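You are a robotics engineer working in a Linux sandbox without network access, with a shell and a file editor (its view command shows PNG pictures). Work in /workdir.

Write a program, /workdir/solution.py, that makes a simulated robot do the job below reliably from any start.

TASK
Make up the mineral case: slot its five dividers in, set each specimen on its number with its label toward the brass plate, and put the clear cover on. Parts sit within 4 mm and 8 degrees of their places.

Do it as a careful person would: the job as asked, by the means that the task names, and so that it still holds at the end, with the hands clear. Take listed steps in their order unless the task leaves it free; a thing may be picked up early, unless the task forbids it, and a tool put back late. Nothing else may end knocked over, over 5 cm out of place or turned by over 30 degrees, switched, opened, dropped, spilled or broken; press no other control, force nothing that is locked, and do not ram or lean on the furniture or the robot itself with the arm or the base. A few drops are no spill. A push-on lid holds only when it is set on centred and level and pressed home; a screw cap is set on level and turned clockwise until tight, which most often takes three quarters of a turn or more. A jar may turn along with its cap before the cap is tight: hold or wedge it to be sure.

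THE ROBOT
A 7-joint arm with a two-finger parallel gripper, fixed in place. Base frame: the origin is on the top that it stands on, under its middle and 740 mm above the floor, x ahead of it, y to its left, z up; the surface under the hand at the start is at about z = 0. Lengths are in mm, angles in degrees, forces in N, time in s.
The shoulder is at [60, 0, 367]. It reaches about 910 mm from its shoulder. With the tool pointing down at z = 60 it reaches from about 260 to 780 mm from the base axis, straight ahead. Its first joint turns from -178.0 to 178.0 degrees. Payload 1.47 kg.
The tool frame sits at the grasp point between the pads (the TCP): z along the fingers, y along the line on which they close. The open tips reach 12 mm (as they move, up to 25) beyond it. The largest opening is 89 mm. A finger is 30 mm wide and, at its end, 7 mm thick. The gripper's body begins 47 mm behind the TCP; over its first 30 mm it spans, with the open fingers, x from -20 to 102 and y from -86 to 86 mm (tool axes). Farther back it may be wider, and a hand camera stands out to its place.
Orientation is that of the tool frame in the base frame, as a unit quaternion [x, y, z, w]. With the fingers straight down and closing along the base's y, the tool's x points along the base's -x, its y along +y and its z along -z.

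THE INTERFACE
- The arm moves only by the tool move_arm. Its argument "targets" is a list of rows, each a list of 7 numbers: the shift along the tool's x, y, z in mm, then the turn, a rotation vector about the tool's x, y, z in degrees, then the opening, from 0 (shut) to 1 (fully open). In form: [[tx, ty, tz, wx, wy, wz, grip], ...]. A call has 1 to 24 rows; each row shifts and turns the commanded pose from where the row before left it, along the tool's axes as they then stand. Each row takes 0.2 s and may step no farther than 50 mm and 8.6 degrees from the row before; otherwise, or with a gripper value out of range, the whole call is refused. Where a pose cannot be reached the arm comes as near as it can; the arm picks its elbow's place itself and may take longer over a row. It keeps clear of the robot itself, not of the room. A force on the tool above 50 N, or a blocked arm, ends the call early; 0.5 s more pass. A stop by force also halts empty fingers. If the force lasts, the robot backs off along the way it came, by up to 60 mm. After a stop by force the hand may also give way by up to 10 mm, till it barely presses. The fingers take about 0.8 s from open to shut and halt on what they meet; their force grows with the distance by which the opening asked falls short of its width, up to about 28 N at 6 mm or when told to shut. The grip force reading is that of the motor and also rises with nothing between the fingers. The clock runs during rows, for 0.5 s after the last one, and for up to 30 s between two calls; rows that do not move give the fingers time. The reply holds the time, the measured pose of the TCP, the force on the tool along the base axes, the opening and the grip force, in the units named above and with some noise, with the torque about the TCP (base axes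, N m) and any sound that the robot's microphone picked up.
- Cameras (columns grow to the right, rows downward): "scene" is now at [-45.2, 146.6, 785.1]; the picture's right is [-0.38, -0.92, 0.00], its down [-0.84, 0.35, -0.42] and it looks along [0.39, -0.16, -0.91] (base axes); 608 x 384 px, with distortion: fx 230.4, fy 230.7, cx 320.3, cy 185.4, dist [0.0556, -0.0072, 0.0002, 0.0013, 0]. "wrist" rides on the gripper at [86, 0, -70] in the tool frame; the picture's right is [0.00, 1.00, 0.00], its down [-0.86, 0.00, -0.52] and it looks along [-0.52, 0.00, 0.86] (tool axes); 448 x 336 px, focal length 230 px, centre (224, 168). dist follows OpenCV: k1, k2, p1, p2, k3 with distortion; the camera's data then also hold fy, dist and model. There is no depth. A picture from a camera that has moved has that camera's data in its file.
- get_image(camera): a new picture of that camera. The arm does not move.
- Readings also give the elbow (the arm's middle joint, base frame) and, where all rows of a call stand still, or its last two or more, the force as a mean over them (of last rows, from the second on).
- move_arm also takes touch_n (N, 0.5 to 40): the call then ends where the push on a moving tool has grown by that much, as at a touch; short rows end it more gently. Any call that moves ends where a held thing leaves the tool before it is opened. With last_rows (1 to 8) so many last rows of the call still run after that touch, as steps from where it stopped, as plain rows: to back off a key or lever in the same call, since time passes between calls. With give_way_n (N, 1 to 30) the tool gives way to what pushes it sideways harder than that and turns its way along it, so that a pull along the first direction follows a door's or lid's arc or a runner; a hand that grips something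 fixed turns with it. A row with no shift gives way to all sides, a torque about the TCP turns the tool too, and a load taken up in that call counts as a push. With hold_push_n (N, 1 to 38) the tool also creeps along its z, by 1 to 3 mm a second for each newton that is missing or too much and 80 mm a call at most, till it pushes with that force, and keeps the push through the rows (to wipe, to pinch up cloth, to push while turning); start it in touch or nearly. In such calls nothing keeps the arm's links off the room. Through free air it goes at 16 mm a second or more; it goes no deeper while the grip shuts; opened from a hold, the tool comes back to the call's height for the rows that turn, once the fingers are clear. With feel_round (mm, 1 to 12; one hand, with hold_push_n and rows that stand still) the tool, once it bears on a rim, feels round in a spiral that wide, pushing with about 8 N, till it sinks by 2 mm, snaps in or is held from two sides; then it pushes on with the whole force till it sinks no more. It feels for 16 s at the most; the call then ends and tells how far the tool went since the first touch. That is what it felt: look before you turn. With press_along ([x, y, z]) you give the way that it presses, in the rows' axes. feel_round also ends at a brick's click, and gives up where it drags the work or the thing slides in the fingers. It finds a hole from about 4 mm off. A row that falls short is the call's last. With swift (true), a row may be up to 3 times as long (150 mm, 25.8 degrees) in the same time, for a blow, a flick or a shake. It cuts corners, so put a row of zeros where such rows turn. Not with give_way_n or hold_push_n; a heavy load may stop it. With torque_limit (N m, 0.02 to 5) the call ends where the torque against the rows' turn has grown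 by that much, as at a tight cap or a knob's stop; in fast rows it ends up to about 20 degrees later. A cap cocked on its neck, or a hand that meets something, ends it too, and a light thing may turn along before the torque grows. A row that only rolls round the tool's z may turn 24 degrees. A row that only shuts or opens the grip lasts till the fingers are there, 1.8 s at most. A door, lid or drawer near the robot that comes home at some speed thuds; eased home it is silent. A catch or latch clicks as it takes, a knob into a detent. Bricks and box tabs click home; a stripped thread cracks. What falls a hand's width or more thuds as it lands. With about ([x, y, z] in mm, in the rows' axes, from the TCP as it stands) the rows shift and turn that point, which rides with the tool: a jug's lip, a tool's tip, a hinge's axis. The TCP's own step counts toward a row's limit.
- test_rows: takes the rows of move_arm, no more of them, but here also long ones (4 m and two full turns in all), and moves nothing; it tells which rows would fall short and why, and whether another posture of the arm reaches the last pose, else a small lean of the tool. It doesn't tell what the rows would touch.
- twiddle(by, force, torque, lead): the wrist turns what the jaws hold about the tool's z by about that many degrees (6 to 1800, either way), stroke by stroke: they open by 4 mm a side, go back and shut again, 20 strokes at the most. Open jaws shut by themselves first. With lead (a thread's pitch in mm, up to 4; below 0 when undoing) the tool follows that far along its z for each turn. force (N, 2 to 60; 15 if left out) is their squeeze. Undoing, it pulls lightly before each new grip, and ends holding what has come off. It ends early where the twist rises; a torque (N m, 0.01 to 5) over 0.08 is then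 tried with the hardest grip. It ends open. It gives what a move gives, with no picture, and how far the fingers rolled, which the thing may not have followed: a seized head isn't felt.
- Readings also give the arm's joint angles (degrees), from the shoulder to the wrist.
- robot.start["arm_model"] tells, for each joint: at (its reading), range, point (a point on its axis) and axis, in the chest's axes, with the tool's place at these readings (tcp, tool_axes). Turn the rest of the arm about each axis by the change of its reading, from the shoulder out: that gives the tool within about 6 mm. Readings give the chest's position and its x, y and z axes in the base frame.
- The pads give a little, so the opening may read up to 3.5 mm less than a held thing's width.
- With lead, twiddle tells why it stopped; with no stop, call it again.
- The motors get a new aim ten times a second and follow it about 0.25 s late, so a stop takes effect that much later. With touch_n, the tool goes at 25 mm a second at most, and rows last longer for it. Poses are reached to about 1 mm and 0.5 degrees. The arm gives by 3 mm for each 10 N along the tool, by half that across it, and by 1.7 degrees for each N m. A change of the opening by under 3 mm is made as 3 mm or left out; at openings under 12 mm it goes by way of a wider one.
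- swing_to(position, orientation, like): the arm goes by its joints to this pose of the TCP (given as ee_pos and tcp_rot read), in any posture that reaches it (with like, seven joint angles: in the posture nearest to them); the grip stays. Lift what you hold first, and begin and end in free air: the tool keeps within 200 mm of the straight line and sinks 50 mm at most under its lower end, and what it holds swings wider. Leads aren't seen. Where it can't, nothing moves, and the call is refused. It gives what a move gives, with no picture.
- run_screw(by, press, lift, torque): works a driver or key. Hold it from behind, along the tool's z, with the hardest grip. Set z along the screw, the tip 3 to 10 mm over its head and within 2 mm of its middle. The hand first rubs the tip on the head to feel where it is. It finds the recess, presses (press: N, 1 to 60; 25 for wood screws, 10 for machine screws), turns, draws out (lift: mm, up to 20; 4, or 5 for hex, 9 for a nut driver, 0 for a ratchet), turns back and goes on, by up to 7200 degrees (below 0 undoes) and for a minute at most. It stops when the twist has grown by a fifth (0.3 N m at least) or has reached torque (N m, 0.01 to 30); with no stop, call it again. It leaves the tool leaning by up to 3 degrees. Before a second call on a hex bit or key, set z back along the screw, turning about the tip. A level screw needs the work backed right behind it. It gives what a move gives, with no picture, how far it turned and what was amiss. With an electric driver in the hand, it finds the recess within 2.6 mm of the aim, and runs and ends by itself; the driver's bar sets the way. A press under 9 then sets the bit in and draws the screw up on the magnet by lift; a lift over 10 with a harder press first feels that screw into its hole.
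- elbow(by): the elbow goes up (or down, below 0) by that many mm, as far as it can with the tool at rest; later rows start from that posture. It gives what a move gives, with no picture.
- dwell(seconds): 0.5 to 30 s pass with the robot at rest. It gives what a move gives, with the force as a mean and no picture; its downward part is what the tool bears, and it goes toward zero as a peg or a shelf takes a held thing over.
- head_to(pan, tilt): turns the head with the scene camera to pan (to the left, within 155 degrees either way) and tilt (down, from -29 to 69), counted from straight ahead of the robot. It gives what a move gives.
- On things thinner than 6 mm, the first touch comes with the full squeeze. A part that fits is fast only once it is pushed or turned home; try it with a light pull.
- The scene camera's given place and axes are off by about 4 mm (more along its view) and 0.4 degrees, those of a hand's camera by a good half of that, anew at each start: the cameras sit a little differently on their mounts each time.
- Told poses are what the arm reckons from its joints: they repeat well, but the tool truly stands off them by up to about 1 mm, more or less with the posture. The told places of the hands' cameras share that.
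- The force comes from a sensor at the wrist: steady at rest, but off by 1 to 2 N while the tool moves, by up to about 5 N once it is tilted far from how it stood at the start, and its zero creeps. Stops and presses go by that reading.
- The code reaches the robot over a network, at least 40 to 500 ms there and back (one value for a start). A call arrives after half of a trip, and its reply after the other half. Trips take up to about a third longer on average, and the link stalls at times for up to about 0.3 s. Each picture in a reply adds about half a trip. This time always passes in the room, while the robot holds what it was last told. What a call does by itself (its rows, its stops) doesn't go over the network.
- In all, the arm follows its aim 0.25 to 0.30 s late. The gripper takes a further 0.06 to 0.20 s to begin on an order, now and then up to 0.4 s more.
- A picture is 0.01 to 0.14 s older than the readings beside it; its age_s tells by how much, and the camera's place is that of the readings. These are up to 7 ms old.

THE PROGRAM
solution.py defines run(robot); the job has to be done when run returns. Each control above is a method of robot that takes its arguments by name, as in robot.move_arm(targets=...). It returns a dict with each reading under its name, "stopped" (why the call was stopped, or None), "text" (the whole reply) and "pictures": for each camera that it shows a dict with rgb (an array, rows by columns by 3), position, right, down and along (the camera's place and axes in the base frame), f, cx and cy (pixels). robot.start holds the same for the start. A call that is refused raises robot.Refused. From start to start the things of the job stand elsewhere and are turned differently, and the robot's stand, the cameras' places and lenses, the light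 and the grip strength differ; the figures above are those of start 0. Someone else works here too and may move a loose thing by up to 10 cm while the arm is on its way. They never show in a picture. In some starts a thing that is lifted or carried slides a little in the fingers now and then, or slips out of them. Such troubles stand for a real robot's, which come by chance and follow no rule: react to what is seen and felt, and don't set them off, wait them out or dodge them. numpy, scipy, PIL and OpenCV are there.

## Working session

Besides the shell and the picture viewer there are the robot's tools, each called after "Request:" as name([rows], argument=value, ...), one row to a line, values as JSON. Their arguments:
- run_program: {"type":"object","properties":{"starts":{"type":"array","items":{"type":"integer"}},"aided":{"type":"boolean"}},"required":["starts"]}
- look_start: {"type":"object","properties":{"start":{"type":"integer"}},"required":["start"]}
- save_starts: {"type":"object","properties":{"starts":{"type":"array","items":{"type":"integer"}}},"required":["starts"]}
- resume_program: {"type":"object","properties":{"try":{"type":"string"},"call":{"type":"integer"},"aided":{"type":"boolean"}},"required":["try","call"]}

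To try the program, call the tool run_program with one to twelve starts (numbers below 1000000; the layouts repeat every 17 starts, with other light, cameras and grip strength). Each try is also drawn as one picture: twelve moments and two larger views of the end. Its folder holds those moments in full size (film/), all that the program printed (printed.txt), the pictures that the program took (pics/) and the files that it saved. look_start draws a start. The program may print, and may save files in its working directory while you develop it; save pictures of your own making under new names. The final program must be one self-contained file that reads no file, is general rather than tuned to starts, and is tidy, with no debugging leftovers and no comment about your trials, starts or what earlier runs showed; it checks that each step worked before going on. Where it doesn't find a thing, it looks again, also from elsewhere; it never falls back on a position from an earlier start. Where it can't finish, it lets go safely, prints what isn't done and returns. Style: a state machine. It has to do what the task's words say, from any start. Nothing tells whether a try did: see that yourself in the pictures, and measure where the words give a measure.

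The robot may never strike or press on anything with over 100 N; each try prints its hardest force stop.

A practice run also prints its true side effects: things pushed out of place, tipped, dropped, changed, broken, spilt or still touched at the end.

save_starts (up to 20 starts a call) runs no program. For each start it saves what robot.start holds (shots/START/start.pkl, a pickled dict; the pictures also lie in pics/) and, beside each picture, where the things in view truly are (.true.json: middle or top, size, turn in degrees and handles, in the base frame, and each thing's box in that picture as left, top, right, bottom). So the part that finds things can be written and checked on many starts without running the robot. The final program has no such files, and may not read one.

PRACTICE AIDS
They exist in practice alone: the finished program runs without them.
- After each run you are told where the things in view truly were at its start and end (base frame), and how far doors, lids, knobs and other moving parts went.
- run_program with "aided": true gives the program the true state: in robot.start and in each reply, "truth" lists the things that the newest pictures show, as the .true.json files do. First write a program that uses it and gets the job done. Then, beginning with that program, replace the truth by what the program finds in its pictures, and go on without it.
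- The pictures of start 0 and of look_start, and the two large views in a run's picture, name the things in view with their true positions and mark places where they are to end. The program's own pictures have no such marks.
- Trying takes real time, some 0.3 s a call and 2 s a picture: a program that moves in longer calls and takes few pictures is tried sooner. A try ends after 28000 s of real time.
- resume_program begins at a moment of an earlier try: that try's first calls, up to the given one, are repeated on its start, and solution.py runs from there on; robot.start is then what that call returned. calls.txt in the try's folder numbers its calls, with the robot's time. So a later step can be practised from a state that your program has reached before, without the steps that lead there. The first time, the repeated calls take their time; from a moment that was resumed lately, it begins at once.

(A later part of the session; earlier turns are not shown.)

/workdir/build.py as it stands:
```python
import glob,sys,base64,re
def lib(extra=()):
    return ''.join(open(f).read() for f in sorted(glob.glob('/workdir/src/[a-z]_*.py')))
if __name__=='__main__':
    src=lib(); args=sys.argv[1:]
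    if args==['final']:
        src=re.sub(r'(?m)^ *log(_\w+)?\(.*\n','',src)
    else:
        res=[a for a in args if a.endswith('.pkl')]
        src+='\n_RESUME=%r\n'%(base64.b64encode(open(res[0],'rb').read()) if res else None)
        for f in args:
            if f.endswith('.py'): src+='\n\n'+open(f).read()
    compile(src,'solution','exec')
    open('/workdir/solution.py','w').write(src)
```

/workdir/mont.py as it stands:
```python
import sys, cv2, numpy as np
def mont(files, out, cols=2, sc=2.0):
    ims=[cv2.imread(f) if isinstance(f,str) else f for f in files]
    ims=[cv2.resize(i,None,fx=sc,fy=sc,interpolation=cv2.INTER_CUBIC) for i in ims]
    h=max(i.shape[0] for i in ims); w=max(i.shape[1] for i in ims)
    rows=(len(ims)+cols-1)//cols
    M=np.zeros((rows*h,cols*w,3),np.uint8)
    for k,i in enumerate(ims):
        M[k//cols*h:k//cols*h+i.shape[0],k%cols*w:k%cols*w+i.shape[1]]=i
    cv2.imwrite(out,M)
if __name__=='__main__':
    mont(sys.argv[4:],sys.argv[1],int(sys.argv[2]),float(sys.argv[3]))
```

Request:
run_program(starts=[216,217,218,219,220,221,222,223,224,225,226,227])

```text
start 216: the program ran to its end; ended at 667 s after 452 calls; force stops 0; side effects: none; picture: runs/037_start216/film.png
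truly, at the start (base frame, mm): mineral case middle [197.0, 220.0, 9.0], turned -82.0 degrees; short divider middle [389.0, 324.0, 8.0], turned 6.0 degrees; short divider middle [386.0, 283.0, 8.0], turned -3.0 degrees; short divider middle [401.0, 228.0, 8.0], turned 6.0 degrees; short divider middle [357.0, 112.0, 8.0], turned -12.0 degrees; long divider middle [302.0, 299.0, 8.0], turned -85.0 degrees; talc specimen middle [409.0, 56.0, 18.0], turned -49.0 degrees; gypsum specimen middle [139.0, 618.0, 18.0], turned 25.0 degrees; calcite specimen middle [324.0, 48.0, 16.0], turned 97.0 degrees; fluorite specimen middle [311.0, 693.0, 16.0], turned 60.0 degrees; apatite specimen middle [203.0, 428.0, 18.0], turned 46.0 degrees; feldspar specimen middle [182.0, -127.0, 18.0], turned -165.0 degrees; quartz specimen middle [41.0, 622.0, 19.0], turned -68.0 degrees; topaz specimen middle [402.0, 593.0, 18.0], turned -147.0 degrees; corundum specimen middle [370.0, 464.0, 17.0], turned -57.0 degrees; diamond specimen middle [288.0, 773.0, 16.0], turned 62.0 degrees
truly, at the end (base frame, mm): mineral case middle [197.0, 220.0, 9.0], turned -82.0 degrees; short divider middle [192.0, 292.0, 14.0], turned 8.0 degrees; short divider middle [199.0, 245.0, 14.0], turned 8.0 degrees; short divider middle [213.0, 150.0, 14.0], turned -172.0 degrees; short divider middle [206.0, 197.0, 14.0], turned 9.0 degrees; long divider middle [203.0, 221.0, 14.0], turned -82.0 degrees; talc specimen middle [213.0, 320.0, 24.0], turned -82.0 degrees; gypsum specimen middle [220.0, 272.0, 24.0], turned -81.0 degrees; calcite specimen middle [227.0, 225.0, 22.0], turned -81.0 degrees; fluorite specimen middle [235.0, 178.0, 22.0], turned -81.0 degrees; apatite specimen middle [241.0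, 129.0, 24.0], turned -81.0 degrees; feldspar specimen middle [166.0, 312.0, 24.0], turned -83.0 degrees; quartz specimen middle [172.0, 265.0, 25.0], turned -82.0 degrees; topaz specimen middle [180.0, 218.0, 24.0], turned -82.0 degrees; corundum specimen middle [186.0, 171.0, 23.0], turned -82.0 degrees; diamond specimen middle [194.0, 124.0, 22.0], turned -82.0 degrees
Setback with a short divider: stopped in row 5: the held thing left the tool; the commanded pose is now the measured one
The case is made up.

start 217: the program ran to its end; ended at 645 s after 424 calls; force stops 0; side effects: none; picture: runs/037_start217/film.png
truly, at the start (base frame, mm): mineral case middle [297.0, -159.0, 3.0], turned -53.0 degrees; short divider middle [322.0, 57.0, 2.0], turned 19.0 degrees; short divider middle [439.0, 42.0, 2.0], turned 65.0 degrees; short divider middle [470.0, -53.0, 2.0], turned 44.0 degrees; short divider middle [538.0, -171.0, 2.0], turned 30.0 degrees; long divider middle [396.0, -100.0, 2.0], turned -59.0 degrees; talc specimen middle [366.0, -346.0, 12.0], turned 21.0 degrees; gypsum specimen middle [305.0, 344.0, 12.0], turned 165.0 degrees; calcite specimen middle [545.0, -450.0, 10.0], turned 51.0 degrees; fluorite specimen middle [212.0, 256.0, 10.0], turned -94.0 degrees; apatite specimen middle [164.0, -9.0, 12.0], turned -69.0 degrees; feldspar specimen middle [427.0, -438.0, 12.0], turned 47.0 degrees; quartz specimen middle [406.0, 102.0, 13.0], turned -144.0 degrees; topaz specimen middle [332.0, 203.0, 12.0], turned 95.0 degrees; corundum specimen middle [456.0, 187.0, 11.0], turned 156.0 degrees; diamond specimen middle [136.0, 331.0, 10.0], turned -14.0 degrees
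truly, at the end (base frame, mm): mineral case middle [297.0, -159.0, 3.0], turned -53.0 degrees; short divider middle [258.0, -97.0, 8.0], turned 37.0 degrees; short divider middle [345.0, -212.0, 8.0], turned 37.0 degrees; short divider middle [287.0, -136.0, 8.0], turned 37.0 degrees; short divider middle [316.0, -174.0, 8.0], turned 37.0 degrees; long divider middle [302.0, -155.0, 8.0], turned -53.0 degrees; talc specimen middle [263.0, -64.0, 18.0], turned -53.0 degrees; gypsum specimen middle [293.0, -102.0, 18.0], turned -54.0 degrees; calcite specimen middle [321.0, -141.0, 16.0], turned -53.0 degrees; fluorite specimen middle [349.0, -178.0, 16.0], turned -53.0 degrees; apatite specimen middle [378.0, -217.0, 18.0], turned -53.0 degrees; feldspar specimen middle [225.0, -94.0, 18.0], turned -54.0 degrees; quartz specimen middle [253.0, -131.0, 19.0], turned -53.0 degrees; topaz specimen middle [282.0, -169.0, 18.0], turned -53.0 degrees; corundum specimen middle [312.0, -208.0, 17.0], turned -53.0 degrees; diamond specimen middle [340.0, -247.0, 16.0], turned -52.0 degrees
Setback with specimen 7 (quartz): stopped in row 6: the held thing left the tool; the commanded pose is now the measured one
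The case is made up.

start 218: the program ran to its end; ended at 596 s after 383 calls; force stops 0; side effects: none; picture: runs/037_start218/film.png
truly, at the start (base frame, mm): mineral case middle [211.0, -139.0, 8.0], turned -122.0 degrees; short divider middle [349.0, -11.0, 7.0], turned -23.0 degrees; short divider middle [342.0, -244.0, 7.0], turned -37.0 degrees; short divider middle [356.0, -203.0, 7.0], turned -7.0 degrees; short divider middle [311.0, -300.0, 7.0], turned -27.0 degrees; long divider middle [277.0, -213.0, 7.0], turned -120.0 degrees; talc specimen middle [92.0, -389.0, 17.0], turned 12.0 degrees; gypsum specimen middle [584.0, 180.0, 17.0], turned -128.0 degrees; calcite specimen middle [-106.0, -389.0, 15.0], turned -95.0 degrees; fluorite specimen middle [356.0, 217.0, 15.0], turned -59.0 degrees; apatite specimen middle [450.0, 51.0, 17.0], turned 112.0 degrees; feldspar specimen middle [248.0, -381.0, 17.0], turned 101.0 degrees; quartz specimen middle [289.0, 75.0, 18.0], turned -129.0 degrees; topaz specimen middle [598.0, 4.0, 17.0], turned 4.0 degrees; corundum specimen middle [426.0, -123.0, 16.0], turned -131.0 degrees; diamond specimen middle [454.0, 195.0, 15.0], turned -57.0 degrees
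truly, at the end (base frame, mm): mineral case middle [211.0, -139.0, 8.0], turned -122.0 degrees; short divider middle [229.0, -122.0, 13.0], turned -32.0 degrees; short divider middle [254.0, -81.0, 13.0], turned 148.0 degrees; short divider middle [203.0, -162.0, 13.0], turned -32.0 degrees; short divider middle [177.0, -203.0, 13.0], turned -32.0 degrees; long divider middle [216.0, -142.0, 13.0], turned -122.0 degrees; talc specimen middle [288.0, -74.0, 23.0], turned -123.0 degrees; gypsum specimen middle [263.0, -115.0, 23.0], turned -122.0 degrees; calcite specimen middle [237.0, -154.0, 21.0], turned -122.0 degrees; fluorite specimen middle [211.0, -194.0, 21.0], turned -123.0 degrees; apatite specimen middle [185.0, -236.0, 23.0], turned -122.0 degrees; feldspar specimen middle [248.0, -49.0, 23.0], turned -122.0 degrees; quartz specimen middle [222.0, -89.0, 24.0], turned -122.0 degrees; topaz specimen middle [197.0, -129.0, 23.0], turned -122.0 degrees; corundum specimen middle [171.0, -169.0, 22.0], turned -123.0 degrees; diamond specimen middle [144.0, -211.0, 21.0], turned -122.0 degrees
The case is made up.

start 219: the program ran to its end; ended at 616 s after 416 calls; force stops 0; side effects: none; picture: runs/037_start219/film.png
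truly, at the start (base frame, mm): mineral case middle [377.0, 165.0, 2.0], turned 161.0 degrees; short divider middle [559.0, -29.0, 2.0], turned -31.0 degrees; short divider middle [593.0, 32.0, 2.0], turned -18.0 degrees; short divider middle [507.0, -76.0, 2.0], turned -60.0 degrees; short divider middle [412.0, -173.0, 2.0], turned -56.0 degrees; long divider middle [442.0, -23.0, 2.0], turned -130.0 degrees; gypsum specimen middle [655.0, 262.0, 11.0], turned -37.0 degrees; calcite specimen middle [307.0, -157.0, 10.0], turned 124.0 degrees; fluorite specimen middle [292.0, -6.0, 10.0], turned -40.0 degrees; apatite specimen middle [621.0, 189.0, 11.0], turned 83.0 degrees; feldspar specimen middle [223.0, -67.0, 11.0], turned 5.0 degrees; quartz specimen middle [765.0, 335.0, 12.0], turned -33.0 degrees; topaz specimen middle [547.0, 268.0, 12.0], turned -163.0 degrees; corundum specimen middle [646.0, 69.0, 11.0], turned 142.0 degrees; diamond specimen middle [749.0, 185.0, 10.0], turned -89.0 degrees; case cover middle [319.0, -318.0, 26.0], turned 140.0 degrees
truly, at the end (base frame, mm): mineral case middle [377.0, 165.0, 2.0], turned 162.0 degrees; short divider middle [352.0, 167.0, 8.0], turned 72.0 degrees; short divider middle [306.0, 182.0, 8.0], turned 72.0 degrees; short divider middle [398.0, 152.0, 8.0], turned -108.0 degrees; short divider middle [443.0, 137.0, 8.0], turned 72.0 degrees; long divider middle [375.0, 159.0, 8.0], turned -18.0 degrees; talc specimen middle [458.0, 106.0, 17.0], turned 162.0 degrees; gypsum specimen middle [412.0, 121.0, 17.0], turned 162.0 degrees; calcite specimen middle [367.0, 136.0, 16.0], turned 162.0 degrees; fluorite specimen middle [321.0, 151.0, 16.0], turned 162.0 degrees; apatite specimen middle [275.0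, 166.0, 17.0], turned 162.0 degrees; feldspar specimen middle [474.0, 152.0, 17.0], turned 162.0 degrees; quartz specimen middle [429.0, 167.0, 18.0], turned 162.0 degrees; topaz specimen middle [384.0, 182.0, 18.0], turned 162.0 degrees; corundum specimen middle [336.0, 197.0, 17.0], turned 161.0 degrees; diamond specimen middle [290.0, 211.0, 16.0], turned 163.0 degrees
The case is made up.

start 220: the program ran to its end; ended at 688 s after 424 calls; force stops 0; side effects: none; picture: runs/037_start220/film.png
truly, at the start (base frame, mm): mineral case middle [236.0, 275.0, 1.0], turned -88.0 degrees; short divider middle [450.0, 364.0, 1.0], turned -3.0 degrees; short divider middle [444.0, 282.0, 1.0], turned 4.0 degrees; short divider middle [434.0, 223.0, 1.0], turned 0.0 degrees; short divider middle [438.0, 184.0, 1.0], turned -3.0 degrees; long divider middle [351.0, 287.0, 1.0], turned -97.0 degrees; talc specimen middle [410.0, 126.0, 10.0], turned 131.0 degrees; gypsum specimen middle [289.0, 602.0, 10.0], turned -177.0 degrees; calcite specimen middle [127.0, -160.0, 9.0], turned -85.0 degrees; fluorite specimen middle [407.0, 548.0, 9.0], turned 91.0 degrees; apatite specimen middle [512.0, 515.0, 10.0], turned 56.0 degrees; feldspar specimen middle [290.0, 63.0, 10.0], turned 100.0 degrees; quartz specimen middle [439.0, 414.0, 11.0], turned 47.0 degrees; topaz specimen middle [490.0, 600.0, 11.0], turned -112.0 degrees; corundum specimen middle [313.0, 461.0, 10.0], turned 146.0 degrees; diamond specimen middle [226.0, 727.0, 9.0], turned 63.0 degrees
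truly, at the end (base frame, mm): mineral case middle [237.0, 274.0, 1.0], turned -87.0 degrees; short divider middle [242.0, 298.0, 7.0], turned 3.0 degrees; short divider middle [244.0, 250.0, 7.0], turned 3.0 degrees; short divider middle [246.0, 202.0, 7.0], turned 3.0 degrees; short divider middle [240.0, 347.0, 7.0], turned 3.0 degrees; long divider middle [243.0, 274.0, 7.0], turned -87.0 degrees; talc specimen middle [263.0, 372.0, 16.0], turned -88.0 degrees; gypsum specimen middle [266.0, 324.0, 16.0], turned -88.0 degrees; calcite specimen middle [268.0, 275.0, 15.0], turned -87.0 degrees; fluorite specimen middle [270.0, 226.0, 15.0], turned -87.0 degrees; apatite specimen middle [272.0, 180.0, 16.0], turned -87.0 degrees; feldspar specimen middle [215.0, 369.0, 16.0], turned -87.0 degrees; quartz specimen middle [217.0, 321.0, 17.0], turned -87.0 degrees; topaz specimen middle [220.0, 274.0, 17.0], turned -86.0 degrees; corundum specimen middle [220.0, 225.0, 16.0], turned -88.0 degrees; diamond specimen middle [225.0, 176.0, 15.0], turned -87.0 degrees
The case is made up.

start 221: the program ran to its end; ended at 927 s after 551 calls; force stops 0; side effects: none; picture: runs/037_start221/film.png
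truly, at the start (base frame, mm): mineral case middle [224.0, 26.0, 9.0], turned -93.0 degrees; short divider middle [413.0, 94.0, 9.0], turned 0.0 degrees; short divider middle [408.0, 66.0, 9.0], turned -2.0 degrees; short divider middle [414.0, -2.0, 9.0], turned -8.0 degrees; short divider middle [406.0, -115.0, 9.0], turned -3.0 degrees; long divider middle [335.0, 4.0, 9.0], turned -90.0 degrees; gypsum specimen middle [320.0, 374.0, 18.0], turned 73.0 degrees; fluorite specimen middle [81.0, 297.0, 17.0], turned -156.0 degrees; apatite specimen middle [360.0, 178.0, 18.0], turned 149.0 degrees; feldspar specimen middle [385.0, -179.0, 18.0], turned 42.0 degrees; quartz specimen middle [168.0, 440.0, 19.0], turned -51.0 degrees; topaz specimen middle [296.0, 300.0, 19.0], turned -89.0 degrees; corundum specimen middle [403.0, 405.0, 18.0], turned 73.0 degrees; diamond specimen middle [493.0, 291.0, 17.0], turned -119.0 degrees; case cover middle [371.0, -326.0, 33.0], turned -2.0 degrees; mineral leaflet middle [578.0, 35.0, 129.0], turned -89.0 degrees
truly, at the end (base frame, mm): mineral case middle [224.0, 27.0, 9.0], turned -93.0 degrees; short divider middle [234.0, 98.0, 15.0], turned 177.0 degrees; short divider middle [232.0, 51.0, 15.0], turned -3.0 degrees; short divider middle [229.0, 2.0, 15.0], turned -3.0 degrees; short divider middle [227.0, -46.0, 15.0], turned -3.0 degrees; long divider middle [230.0, 26.0, 15.0], turned -93.0 degrees; talc specimen middle [260.0, 120.0, 24.0], turned -93.0 degrees; gypsum specimen middle [256.0, 73.0, 24.0], turned -93.0 degrees; calcite specimen middle [255.0, 25.0, 30.0], turned -93.0 degrees; fluorite specimen middle [252.0, -22.0, 23.0], turned -94.0 degrees; apatite specimen middle [249.0, -70.0, 24.0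], turned -94.0 degrees; feldspar specimen middle [212.0, 124.0, 24.0], turned -93.0 degrees; quartz specimen middle [210.0, 75.0, 25.0], turned -93.0 degrees; topaz specimen middle [208.0, 27.0, 25.0], turned -93.0 degrees; corundum specimen middle [204.0, -21.0, 24.0], turned -90.0 degrees; diamond specimen middle [202.0, -68.0, 23.0], turned -92.0 degrees
Setback with specimen 7 (quartz): stopped in row 6: the held thing left the tool; the commanded pose is now the measured one
Setback with specimen 7 (quartz): the held thing left the tool; the commanded pose is now the measured one
Setback with specimen 5 (apatite): the held thing left the tool; the commanded pose is now the measured one
Setback with specimen 4 (fluorite): stopped in row 6: the held thing left the tool; the commanded pose is now the measured one
The case is made up.

start 222: the program ran to its end; ended at 640 s after 389 calls; force stops 0; side effects: none; picture: runs/037_start222/film.png
truly, at the start (base frame, mm): mineral case middle [257.0, -208.0, 2.0], turned -89.0 degrees; short divider middle [420.0, -83.0, 2.0], turned -15.0 degrees; short divider middle [432.0, -183.0, 2.0], turned 1.0 degrees; short divider middle [424.0, -261.0, 2.0], turned -2.0 degrees; short divider middle [435.0, -303.0, 2.0], turned 1.0 degrees; long divider middle [355.0, -215.0, 2.0], turned -89.0 degrees; talc specimen middle [168.0, -421.0, 11.0], turned -14.0 degrees; gypsum specimen middle [371.0, 131.0, 11.0], turned 92.0 degrees; calcite specimen middle [173.0, -570.0, 10.0], turned -110.0 degrees; fluorite specimen middle [341.0, 322.0, 10.0], turned 69.0 degrees; apatite specimen middle [200.0, 17.0, 11.0], turned 176.0 degrees; feldspar specimen middle [393.0, -376.0, 11.0], turned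 83.0 degrees; quartz specimen middle [382.0, 25.0, 12.0], turned 62.0 degrees; topaz specimen middle [416.0, 238.0, 12.0], turned 140.0 degrees; corundum specimen middle [300.0, 1.0, 11.0], turned -78.0 degrees; diamond specimen middle [517.0, 71.0, 9.0], turned -5.0 degrees
truly, at the end (base frame, mm): mineral case middle [257.0, -208.0, 2.0], turned -89.0 degrees; short divider middle [262.0, -136.0, 8.0], turned -179.0 degrees; short divider middle [263.0, -184.0, 8.0], turned 1.0 degrees; short divider middle [264.0, -232.0, 8.0], turned 1.0 degrees; short divider middle [265.0, -280.0, 8.0], turned 1.0 degrees; long divider middle [263.0, -208.0, 8.0], turned -89.0 degrees; talc specimen middle [285.0, -112.0, 17.0], turned -89.0 degrees; gypsum specimen middle [287.0, -160.0, 17.0], turned -89.0 degrees; calcite specimen middle [287.0, -207.0, 16.0], turned -89.0 degrees; fluorite specimen middle [288.0, -256.0, 16.0], turned -89.0 degrees; apatite specimen middle [290.0, -302.0, 17.0], turned -89.0 degrees; feldspar specimen middle [236.0, -112.0, 17.0], turned -89.0 degrees; quartz specimen middle [238.0, -161.0, 18.0], turned -89.0 degrees; topaz specimen middle [239.0, -208.0, 18.0], turned -89.0 degrees; corundum specimen middle [241.0, -257.0, 17.0], turned -89.0 degrees; diamond specimen middle [242.0, -304.0, 15.0], turned -88.0 degrees
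The case is made up.

start 223: the program ran to its end; ended at 686 s after 393 calls; force stops 0; side effects: none; picture: runs/037_start223/film.png
truly, at the start (base frame, mm): mineral case middle [211.0, 354.0, 8.0], turned -86.0 degrees; short divider middle [390.0, 343.0, 8.0], turned 1.0 degrees; short divider middle [400.0, 399.0, 8.0], turned 7.0 degrees; short divider middle [403.0, 290.0, 8.0], turned -1.0 degrees; short divider middle [410.0, 202.0, 8.0], turned -4.0 degrees; long divider middle [309.0, 343.0, 8.0], turned -91.0 degrees; talc specimen middle [374.0, 143.0, 17.0], turned -90.0 degrees; gypsum specimen middle [503.0, 551.0, 17.0], turned -13.0 degrees; calcite specimen middle [253.0, -93.0, 16.0], turned 178.0 degrees; fluorite specimen middle [251.0, 544.0, 16.0], turned -149.0 degrees; apatite specimen middle [85.0, 740.0, 17.0], turned -131.0 degrees; feldspar specimen middle [171.0, 118.0, 17.0], turned -77.0 degrees; quartz specimen middle [233.0, 638.0, 18.0], turned -7.0 degrees; topaz specimen middle [326.0, 666.0, 18.0], turned -56.0 degrees; corundum specimen middle [187.0, 783.0, 17.0], turned -84.0 degrees; diamond specimen middle [407.0, 484.0, 16.0], turned -170.0 degrees
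truly, at the end (base frame, mm): mineral case middle [211.0, 354.0, 8.0], turned -86.0 degrees; short divider middle [221.0, 283.0, 14.0], turned 4.0 degrees; short divider middle [215.0, 378.0, 14.0], turned 4.0 degrees; short divider middle [218.0, 330.0, 14.0], turned 4.0 degrees; short divider middle [212.0, 426.0, 14.0], turned 4.0 degrees; long divider middle [216.0, 354.0, 14.0], turned -86.0 degrees; talc specimen middle [235.0, 453.0, 23.0], turned -87.0 degrees; gypsum specimen middle [237.0, 404.0, 23.0], turned -87.0 degrees; calcite specimen middle [240.0, 357.0, 22.0], turned -86.0 degrees; fluorite specimen middle [243.0, 308.0, 22.0], turned -87.0 degrees; apatite specimen middle [246.0, 259.0, 23.0], turned -86.0 degrees; feldspar specimen middle [187.0, 449.0, 23.0], turned -87.0 degrees; quartz specimen middle [189.0, 402.0, 24.0], turned -87.0 degrees; topaz specimen middle [193.0, 354.0, 24.0], turned -85.0 degrees; corundum specimen middle [196.0, 304.0, 23.0], turned -87.0 degrees; diamond specimen middle [198.0, 257.0, 22.0], turned -86.0 degrees
The case is made up.

start 224: the program ran to its end; ended at 667 s after 402 calls; force stops 0; side effects: none; picture: runs/037_start224/film.png
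truly, at the start (base frame, mm): mineral case middle [267.0, 138.0, 3.0], turned -101.0 degrees; short divider middle [433.0, 280.0, 3.0], turned -42.0 degrees; short divider middle [445.0, 91.0, 3.0], turned -14.0 degrees; short divider middle [481.0, 157.0, 3.0], turned -26.0 degrees; short divider middle [425.0, -63.0, 3.0], turned -13.0 degrees; long divider middle [367.0, 111.0, 3.0], turned -102.0 degrees; talc specimen middle [323.0, -94.0, 12.0], turned 119.0 degrees; gypsum specimen middle [507.0, 583.0, 12.0], turned 155.0 degrees; fluorite specimen middle [543.0, 292.0, 10.0], turned 113.0 degrees; apatite specimen middle [271.0, 384.0, 12.0], turned -4.0 degrees; feldspar specimen middle [249.0, -57.0, 12.0], turned -116.0 degrees; quartz specimen middle [165.0, 349.0, 13.0], turned -11.0 degrees; topaz specimen middle [349.0, 457.0, 12.0], turned 95.0 degrees; corundum specimen middle [522.0, 217.0, 11.0], turned 19.0 degrees; diamond specimen middle [492.0, 429.0, 10.0], turned 105.0 degrees; case cover middle [369.0, -297.0, 26.0], turned -113.0 degrees
truly, at the end (base frame, mm): mineral case middle [267.0, 138.0, 3.0], turned -101.0 degrees; short divider middle [278.0, 160.0, 8.0], turned -11.0 degrees; short divider middle [259.0, 67.0, 8.0], turned -11.0 degrees; short divider middle [268.0, 113.0, 8.0], turned -11.0 degrees; short divider middle [287.0, 207.0, 8.0], turned -11.0 degrees; long divider middle [273.0, 137.0, 8.0], turned -101.0 degrees; talc specimen middle [315.0, 226.0, 18.0], turned -101.0 degrees; gypsum specimen middle [306.0, 179.0, 18.0], turned -104.0 degrees; calcite specimen middle [296.0, 133.0, 16.0], turned -101.0 degrees; fluorite specimen middle [287.0, 85.0, 16.0], turned -102.0 degrees; apatite specimen middle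 [277.0, 39.0, 18.0], turned -102.0 degrees; feldspar specimen middle [269.0, 236.0, 18.0], turned -101.0 degrees; quartz specimen middle [259.0, 188.0, 19.0], turned -101.0 degrees; topaz specimen middle [250.0, 141.0, 18.0], turned -102.0 degrees; corundum specimen middle [241.0, 95.0, 17.0], turned -101.0 degrees; diamond specimen middle [230.0, 49.0, 16.0], turned -101.0 degrees
The case is made up.

start 225: the program ran to its end; ended at 763 s after 406 calls; force stops 0; side effects: none; picture: runs/037_start225/film.png
truly, at the start (base frame, mm): mineral case middle [274.0, -149.0, 1.0], turned 176.0 degrees; short divider middle [466.0, -300.0, 1.0], turned -96.0 degrees; short divider middle [321.0, -372.0, 1.0], turned -95.0 degrees; short divider middle [288.0, -371.0, 1.0], turned -82.0 degrees; short divider middle [228.0, -371.0, 1.0], turned -82.0 degrees; long divider middle [308.0, -289.0, 1.0], turned -172.0 degrees; gypsum specimen middle [455.0, -51.0, 10.0], turned 120.0 degrees; calcite specimen middle [-28.0, -260.0, 9.0], turned 58.0 degrees; fluorite specimen middle [634.0, -390.0, 9.0], turned -78.0 degrees; apatite specimen middle [513.0, 25.0, 10.0], turned -169.0 degrees; quartz specimen middle [713.0, -444.0, 11.0], turned 5.0 degrees; topaz specimen middle [530.0, -181.0, 11.0], turned -56.0 degrees; corundum specimen middle [547.0, -351.0, 10.0], turned -28.0 degrees; diamond specimen middle [737.0, -229.0, 9.0], turned -95.0 degrees; case cover middle [44.0, -384.0, 25.0], turned -167.0 degrees; mineral leaflet middle [334.0, -531.0, 120.0], turned -173.0 degrees
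truly, at the end (base frame, mm): mineral case middle [274.0, -149.0, 1.0], turned 177.0 degrees; short divider middle [345.0, -159.0, 7.0], turned -93.0 degrees; short divider middle [297.0, -156.0, 7.0], turned -93.0 degrees; short divider middle [249.0, -154.0, 7.0], turned -93.0 degrees; short divider middle [201.0, -151.0, 7.0], turned 87.0 degrees; long divider middle [273.0, -155.0, 7.0], turned 177.0 degrees; talc specimen middle [367.0, -185.0, 16.0], turned 177.0 degrees; gypsum specimen middle [320.0, -182.0, 16.0], turned 177.0 degrees; calcite specimen middle [272.0, -179.0, 15.0], turned 177.0 degrees; fluorite specimen middle [225.0, -176.0, 15.0], turned 176.0 degrees; apatite specimen middle [176.0, -173.0, 16.0], turned 177.0 degrees; feldspar specimen middle [371.0, -138.0, 16.0], turned 177.0 degrees; quartz specimen middle [322.0, -134.0, 17.0], turned 177.0 degrees; topaz specimen middle [275.0, -131.0, 17.0], turned 176.0 degrees; corundum specimen middle [227.0, -128.0, 16.0], turned 177.0 degrees; diamond specimen middle [179.0, -125.0, 15.0], turned 176.0 degrees
Setback with specimen 5 (apatite): it is not between the fingers
The case is made up.

start 226: the program ran to its end; ended at 349 s after 226 calls; force stops 0; side effects: none; picture: runs/037_start226/film.png
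truly, at the start (base frame, mm): mineral case middle [321.0, -166.0, 8.0], turned -45.0 degrees; short divider middle [433.0, 33.0, 8.0], turned 31.0 degrees; short divider middle [464.0, -18.0, 8.0], turned 31.0 degrees; short divider middle [495.0, -69.0, 8.0], turned 31.0 degrees; short divider middle [527.0, -120.0, 8.0], turned 31.0 degrees; long divider middle [413.0, -84.0, 8.0], turned -59.0 degrees; talc specimen middle [496.0, -501.0, 17.0], turned 147.0 degrees; gypsum specimen middle [214.0, 24.0, 17.0], turned 83.0 degrees; calcite specimen middle [575.0, -191.0, 16.0], turned -18.0 degrees; fluorite specimen middle [381.0, 258.0, 16.0], turned 44.0 degrees; apatite specimen middle [400.0, 65.0, 17.0], turned 128.0 degrees; feldspar specimen middle [377.0, -502.0, 17.0], turned 96.0 degrees; quartz specimen middle [363.0, 156.0, 18.0], turned -60.0 degrees; topaz specimen middle [157.0, -40.0, 18.0], turned -154.0 degrees; corundum specimen middle [297.0, 56.0, 17.0], turned -136.0 degrees; diamond specimen middle [183.0, 107.0, 16.0], turned 80.0 degrees
truly, at the end (base frame, mm): mineral case middle [321.0, -166.0, 8.0], turned -45.0 degrees; short divider middle [309.0, -145.0, 14.0], turned 45.0 degrees; short divider middle [275.0, -111.0, 14.0], turned 45.0 degrees; short divider middle [488.0, -56.0, 4.0], turned 32.0 degrees; short divider middle [342.0, -179.0, 14.0], turned 45.0 degrees; long divider middle [413.0, -84.0, 8.0], turned -59.0 degrees; talc specimen middle [496.0, -501.0, 17.0], turned 147.0 degrees; gypsum specimen middle [214.0, 24.0, 17.0], turned 83.0 degrees; calcite specimen middle [575.0, -191.0, 16.0], turned -18.0 degrees; fluorite specimen middle [381.0, 258.0, 16.0], turned 44.0 degrees; apatite specimen middle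 [400.0, 65.0, 17.0], turned 128.0 degrees; feldspar specimen middle [377.0, -502.0, 17.0], turned 96.0 degrees; quartz specimen middle [363.0, 156.0, 18.0], turned -60.0 degrees; topaz specimen middle [157.0, -40.0, 18.0], turned -154.0 degrees; corundum specimen middle [297.0, 56.0, 17.0], turned -136.0 degrees; case cover middle [738.0, -277.0, 32.0], turned -129.0 degrees
Setback with a short divider: stopped in row 5: the held thing left the tool; the commanded pose is now the measured one
Setback with a short divider: there is no way to take hold of it
Setback with a short divider: there is no way to take hold of it
Setback with a short divider: there is no way to take hold of it
Setback with a short divider: there is no way to take hold of it
Not done: short dividers (1 not in place), long divider (1 not in place), specimens (10 not in place), cover (1 not in place)

start 227: the program ran to its end; ended at 801 s after 453 calls; force stops 0; side effects: none; picture: runs/037_start227/film.png
truly, at the start (base frame, mm): mineral case middle [238.0, 83.0, 5.0], turned -89.0 degrees; short divider middle [396.0, 231.0, 4.0], turned 15.0 degrees; short divider middle [431.0, 86.0, 4.0], turned -6.0 degrees; short divider middle [416.0, 36.0, 4.0], turned 13.0 degrees; short divider middle [430.0, -55.0, 4.0], turned -10.0 degrees; long divider middle [343.0, 80.0, 4.0], turned -89.0 degrees; talc specimen middle [258.0, -140.0, 13.0], turned -112.0 degrees; gypsum specimen middle [354.0, 400.0, 14.0], turned 7.0 degrees; calcite specimen middle [238.0, -278.0, 12.0], turned -11.0 degrees; fluorite specimen middle [222.0, 458.0, 12.0], turned -97.0 degrees; apatite specimen middle [271.0, 343.0, 14.0], turned 145.0 degrees; quartz specimen middle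 [488.0, 451.0, 15.0], turned -10.0 degrees; topaz specimen middle [394.0, 304.0, 14.0], turned 144.0 degrees; corundum specimen middle [78.0, 236.0, 13.0], turned 79.0 degrees; diamond specimen middle [450.0, 537.0, 12.0], turned -172.0 degrees; case cover middle [402.0, -230.0, 28.0], turned -99.0 degrees
truly, at the end (base frame, mm): mineral case middle [238.0, 84.0, 5.0], turned -89.0 degrees; short divider middle [243.0, 156.0, 10.0], turned 1.0 degrees; short divider middle [244.0, 60.0, 10.0], turned 1.0 degrees; short divider middle [244.0, 108.0, 10.0], turned 1.0 degrees; short divider middle [245.0, 12.0, 10.0], turned 1.0 degrees; long divider middle [244.0, 84.0, 10.0], turned -89.0 degrees; talc specimen middle [267.0, 181.0, 19.0], turned -89.0 degrees; gypsum specimen middle [268.0, 132.0, 20.0], turned -89.0 degrees; calcite specimen middle [268.0, 84.0, 18.0], turned -90.0 degrees; fluorite specimen middle [269.0, 35.0, 18.0], turned -89.0 degrees; apatite specimen middle [270.0, -12.0, 20.0], turned -89.0 degrees; feldspar specimen middle [218.0, 179.0, 20.0], turned -89.0 degrees; quartz specimen middle [219.0, 131.0, 21.0], turned -90.0 degrees; topaz specimen middle [220.0, 84.0, 20.0], turned -89.0 degrees; corundum specimen middle [221.0, 35.0, 19.0], turned -90.0 degrees; diamond specimen middle [222.0, -12.0, 18.0], turned -89.0 degrees
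The case is made up.
```

```bash
cd /workdir && cp solution.py final_037.py; ls runs/037_start226 runs/037_start226/pics | tail -40; cat v3.py; tail -5 runs/037_start226/calls.txt | cut -c1-200
```

```text
195_wrist.json
195_wrist.png
201_wrist.json
201_wrist.png
204_wrist.json
204_wrist.png
206_wrist.json
206_wrist.png
208_wrist.json
208_wrist.png
210_wrist.json
210_wrist.png
213_wrist.json
213_wrist.png
215_wrist.json
215_wrist.png
218_wrist.json
218_wrist.png
221_wrist.json
221_wrist.png
223_wrist.json
223_wrist.png
225_wrist.json
225_wrist.png
228_wrist.json
228_wrist.png
235_wrist.json
235_wrist.png
238_wrist.json
238_wrist.png
242_wrist.json
242_wrist.png
244_wrist.json
244_wrist.png
246_wrist.json
246_wrist.png
248_wrist.json
248_wrist.png
255_wrist.json
255_wrist.png
from L import *
ims=[]; crop='-c' in sys.argv
for a in sys.argv[1:]:
    if a=='-c': continue
    if 'start' in a: R=Run(a); continue
    im=np.uint8(255*(R.pic(int(a)).rgb[:,:,::-1]/255)**.75)
    if crop: im=cv2.resize(im[120:250,159:289],None,fx=2.5,fy=2.5,interpolation=cv2.INTER_CUBIC)
    ims.append(text(im.copy(),a))
mont(ims,'view/a.png',4 if crop else 3,1)
222 345.3 s move_arm
223 346.7 s move_arm
224 346.7 s get_image
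225 348.0 s move_arm
226 348.8 s move_arm
```

View /workdir/runs/037_start226/film.png

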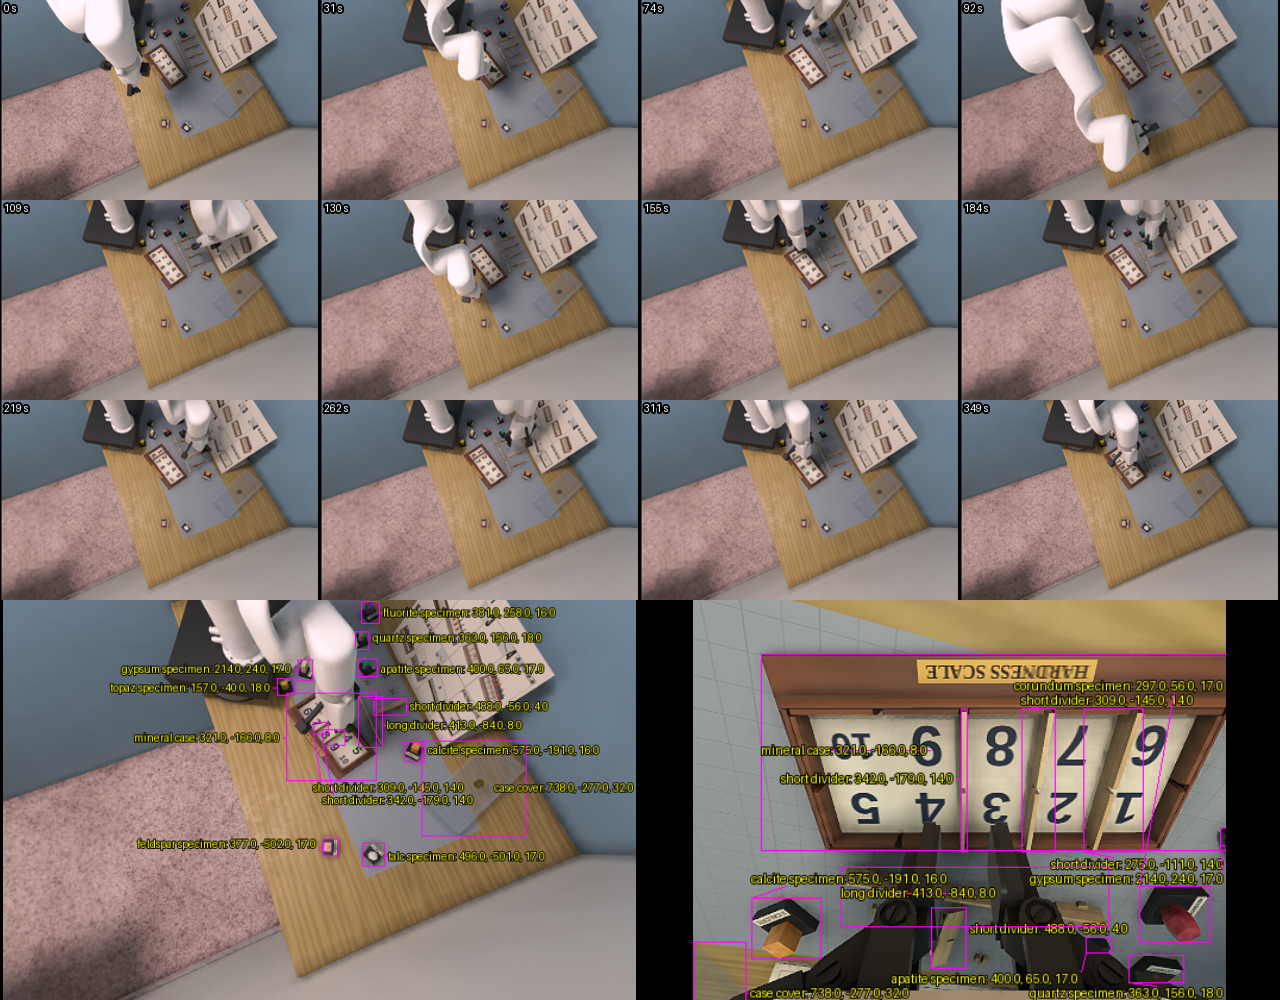

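```bash
cd /workdir && python3 build.py devwrap.py && cat L.py | head -80
```

```text
import build, pickle, json, glob, sys, time
exec(compile(build.lib(),'lib','exec'))
from mont import mont
np.set_printoptions(precision=2,suppress=True,linewidth=200)
def show(colour): return np.clip(np.exp(colour)-6,0,255).astype(np.uint8)[::-1,:,::-1].copy()
def truth(s):
    T={}
    for c in ('scene','wrist'):
        for t in json.load(open(f'/workdir/shots/{s}/pics/000_{c}.true.json'))['things']: T[(t['name'],tuple(t['centre']))]=t
    return list(T.values())
def runs(): return sorted(glob.glob('/workdir/runs/*/pics.pkl'))[3:] if 0 else [f for f in sorted(glob.glob('/workdir/runs/*/pics.pkl')) if int(f.split('/')[-2][:3])>=9]
def load(f): return pickle.load(open(f,'rb'))
def name(f): return f.split('start')[1].split('/')[0]
def draw(P,shape,T,fit=None,size=80,px=320,centre=None):
    c=P.project(apply(T,shape.middle.mean(0) if centre is None else centre)[None])[0]; k=px/size
    A=np.array([[k,0,px/2-k*c[0]],[0,k,px/2-k*c[1]]]); im=cv2.warpAffine(np.uint8(255*(P.rgb[:,:,::-1]/255)**.75),A,(px,px),flags=cv2.INTER_CUBIC)
    idx=fit.pieces if fit is not None and fit.count else edge_evidence(shape,T,P,T,np.zeros(6),())[0]
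    ag=dict(zip(fit.pieces,fit.agree)) if fit is not None and fit.count else {}
    for i in idx:
        a,b=P.project(apply(T,[shape.middle[i]-.35*shape.half[i],shape.middle[i]+.35*shape.half[i]]))@A[:,:2].T+A[:,2]
        cv2.line(im,np.int32(a*16),np.int32(b*16),(0,255,0) if ag.get(i,1)>.4 else (0,0,255),1,cv2.LINE_AA,4)
    return im
def text(im,s,row=0): cv2.putText(im,s,(2,12+14*row),0,.45,(0,255,255)); return im
def cal(): return pickle.load(open('/workdir/cal.pkl','rb'))
import re
class Run:
    def __init__(s,d):
        s.d=d=glob.glob('/workdir/runs/'+d+'*')[0]; s.rec=sum((load(f) for f in sorted(glob.glob(d+'/rec*.pkl'))),[]); s.log=open(d+'/log.txt').read()
        s.states={int(f[-8:-4]):load(f) for f in sorted(glob.glob(d+'/state*.pkl'))}
        s.st=s.states[min(s.states)] if s.states else None
        s.mount=s.st['mount'] if s.st else np.eye(4)
    def state(s,n): return s.states[max([k for k in s.states if k<=n] or [min(s.states)])]
    def reading(s,n):
        while 'ee_pos' not in s.rec[n][2]: n-=1
        return s.rec[n][2]
    def tool(s,n): r=s.reading(n); return pose(Rotation.from_quat(r['tcp_rot']).as_matrix(),r['ee_pos'])
    def pic(s,n): return Picture(s.rec[n][2]['pictures']['wrist'],s.mount,s.reading(n)['finger_gap'])
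    def pics(s): return [n for n,r in enumerate(s.rec) if r[0]=='get_image']
    def calls(s,word): return [int(m) for m in re.findall(r'(?m)^\[(\d+)\] +'+word,s.log)]
    def truth(s,n): return s.rec[n][2].get('truth',[])
def log(*a): pass
def world(f):
    d=load(f); S=Scene.__new__(Scene); S.room=room=Room(d['bench']); room.slack=0; room.leaflet.__dict__=d['leaflet']; S.scale=d['scale']; room.set_pegs(); S.parts=[]
    fix=lambda T:upright(*T[:3,3],yaw_of(T))
    S.case=fix(d['case']); S.place_case(S.case)
    for k,n,T,seated in d['parts']:
        p=Part(k,fix(T)); p.number=n; p.seated=seated; S.parts.append(p); S.place(p,p.T)
    for p,f in zip(S.parts,d.get("fallen",[])):
        if f: p.fallen=True; S.place(p,[T for k,n,T,_ in d["parts"]][S.parts.index(p)])
    return S,d["q"]
def crop(P,pt,mm,px=360):
    pt=np.array(pt,float); c=P.project(pt[None])[0]; size=mm*230/np.linalg.norm(P.eye-pt); k=px/size
    A=np.array([[k,0,px/2-k*c[0]],[0,k,px/2-k*c[1]]]); return cv2.warpAffine(np.uint8(255*(P.rgb[:,:,::-1]/255)**.85),A,(px,px),flags=cv2.INTER_CUBIC)
```

Request:
run_program(starts=[226,221], aided=true)

```text
start 226: the program ran to its end; ended at 706 s after 489 calls; force stops 0; side effects: none; picture: runs/038_start226/film.png
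truly, at the start (base frame, mm): mineral case middle [321.0, -166.0, 8.0], turned -45.0 degrees; short divider middle [433.0, 33.0, 8.0], turned 31.0 degrees; short divider middle [464.0, -18.0, 8.0], turned 31.0 degrees; short divider middle [495.0, -69.0, 8.0], turned 31.0 degrees; short divider middle [527.0, -120.0, 8.0], turned 31.0 degrees; long divider middle [413.0, -84.0, 8.0], turned -59.0 degrees; talc specimen middle [496.0, -501.0, 17.0], turned 147.0 degrees; gypsum specimen middle [214.0, 24.0, 17.0], turned 83.0 degrees; calcite specimen middle [575.0, -191.0, 16.0], turned -18.0 degrees; fluorite specimen middle [381.0, 258.0, 16.0], turned 44.0 degrees; apatite specimen middle [400.0, 65.0, 17.0], turned 128.0 degrees; feldspar specimen middle [377.0, -502.0, 17.0], turned 96.0 degrees; quartz specimen middle [363.0, 156.0, 18.0], turned -60.0 degrees; topaz specimen middle [157.0, -40.0, 18.0], turned -154.0 degrees; corundum specimen middle [297.0, 56.0, 17.0], turned -136.0 degrees; diamond specimen middle [183.0, 107.0, 16.0], turned 80.0 degrees
truly, at the end (base frame, mm): mineral case middle [321.0, -167.0, 8.0], turned -45.0 degrees; short divider middle [376.0, -213.0, 14.0], turned 45.0 degrees; short divider middle [275.0, -112.0, 14.0], turned 45.0 degrees; short divider middle [309.0, -145.0, 14.0], turned 45.0 degrees; short divider middle [342.0, -179.0, 14.0], turned 45.0 degrees; long divider middle [325.0, -162.0, 14.0], turned -45.0 degrees; talc specimen middle [274.0, -78.0, 23.0], turned -45.0 degrees; gypsum specimen middle [308.0, -112.0, 23.0], turned -45.0 degrees; calcite specimen middle [342.0, -147.0, 22.0], turned -45.0 degrees; fluorite specimen middle [377.0, -179.0, 22.0], turned -45.0 degrees; apatite specimen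 middle [409.0, -212.0, 23.0], turned -45.0 degrees; feldspar specimen middle [240.0, -111.0, 23.0], turned -45.0 degrees; quartz specimen middle [276.0, -145.0, 24.0], turned -44.0 degrees; topaz specimen middle [309.0, -180.0, 24.0], turned -45.0 degrees; corundum specimen middle [342.0, -213.0, 23.0], turned -46.0 degrees; diamond specimen middle [377.0, -246.0, 22.0], turned -45.0 degrees
Setback with specimen 7 (quartz): the held thing left the tool; the commanded pose is now the measured one
The case is made up.

start 221: the program ran to its end; ended at 817 s after 500 calls; force stops 0; side effects: none; picture: runs/038_start221/film.png
truly, at the start (base frame, mm): mineral case middle [224.0, 26.0, 9.0], turned -93.0 degrees; short divider middle [413.0, 94.0, 9.0], turned 0.0 degrees; short divider middle [408.0, 66.0, 9.0], turned -2.0 degrees; short divider middle [414.0, -2.0, 9.0], turned -8.0 degrees; short divider middle [406.0, -115.0, 9.0], turned -3.0 degrees; long divider middle [335.0, 4.0, 9.0], turned -90.0 degrees; gypsum specimen middle [320.0, 374.0, 18.0], turned 73.0 degrees; fluorite specimen middle [81.0, 297.0, 17.0], turned -156.0 degrees; apatite specimen middle [360.0, 178.0, 18.0], turned 149.0 degrees; feldspar specimen middle [385.0, -179.0, 18.0], turned 42.0 degrees; quartz specimen middle [168.0, 440.0, 19.0], turned -51.0 degrees; topaz specimen middle [296.0, 300.0, 19.0], turned -89.0 degrees; corundum specimen middle [403.0, 405.0, 18.0], turned 73.0 degrees; diamond specimen middle [493.0, 291.0, 17.0], turned -119.0 degrees; case cover middle [371.0, -326.0, 33.0], turned -2.0 degrees; mineral leaflet middle [578.0, 35.0, 129.0], turned -89.0 degrees
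truly, at the end (base frame, mm): mineral case middle [224.0, 26.0, 9.0], turned -93.0 degrees; short divider middle [233.0, 98.0, 15.0], turned 177.0 degrees; short divider middle [231.0, 50.0, 15.0], turned -3.0 degrees; short divider middle [229.0, 2.0, 15.0], turned -3.0 degrees; short divider middle [226.0, -46.0, 15.0], turned -3.0 degrees; long divider middle [230.0, 26.0, 15.0], turned -93.0 degrees; talc specimen middle [259.0, 120.0, 24.0], turned -94.0 degrees; gypsum specimen middle [257.0, 73.0, 24.0], turned -93.0 degrees; calcite specimen middle [253.0, 25.0, 23.0], turned -93.0 degrees; fluorite specimen middle [252.0, -23.0, 23.0], turned -92.0 degrees; feldspar specimen middle [211.0, 123.0, 24.0], turned -93.0 degrees; quartz specimen middle [209.0, 75.0, 25.0], turned -92.0 degrees; topaz specimen middle [206.0, 27.0, 25.0], turned -93.0 degrees; corundum specimen middle [204.0, -21.0, 24.0], turned -92.0 degrees; mineral leaflet middle [578.0, 35.0, 129.0], turned -89.0 degrees
Setback with specimen 7 (quartz): the held thing left the tool; the commanded pose is now the measured one
Setback with specimen 5 (apatite): it is gone
Setback with specimen 3 (calcite): the held thing left the tool; the commanded pose is now the measured one
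Not done: specimens (1 not in place), cover (1 not in place)
```

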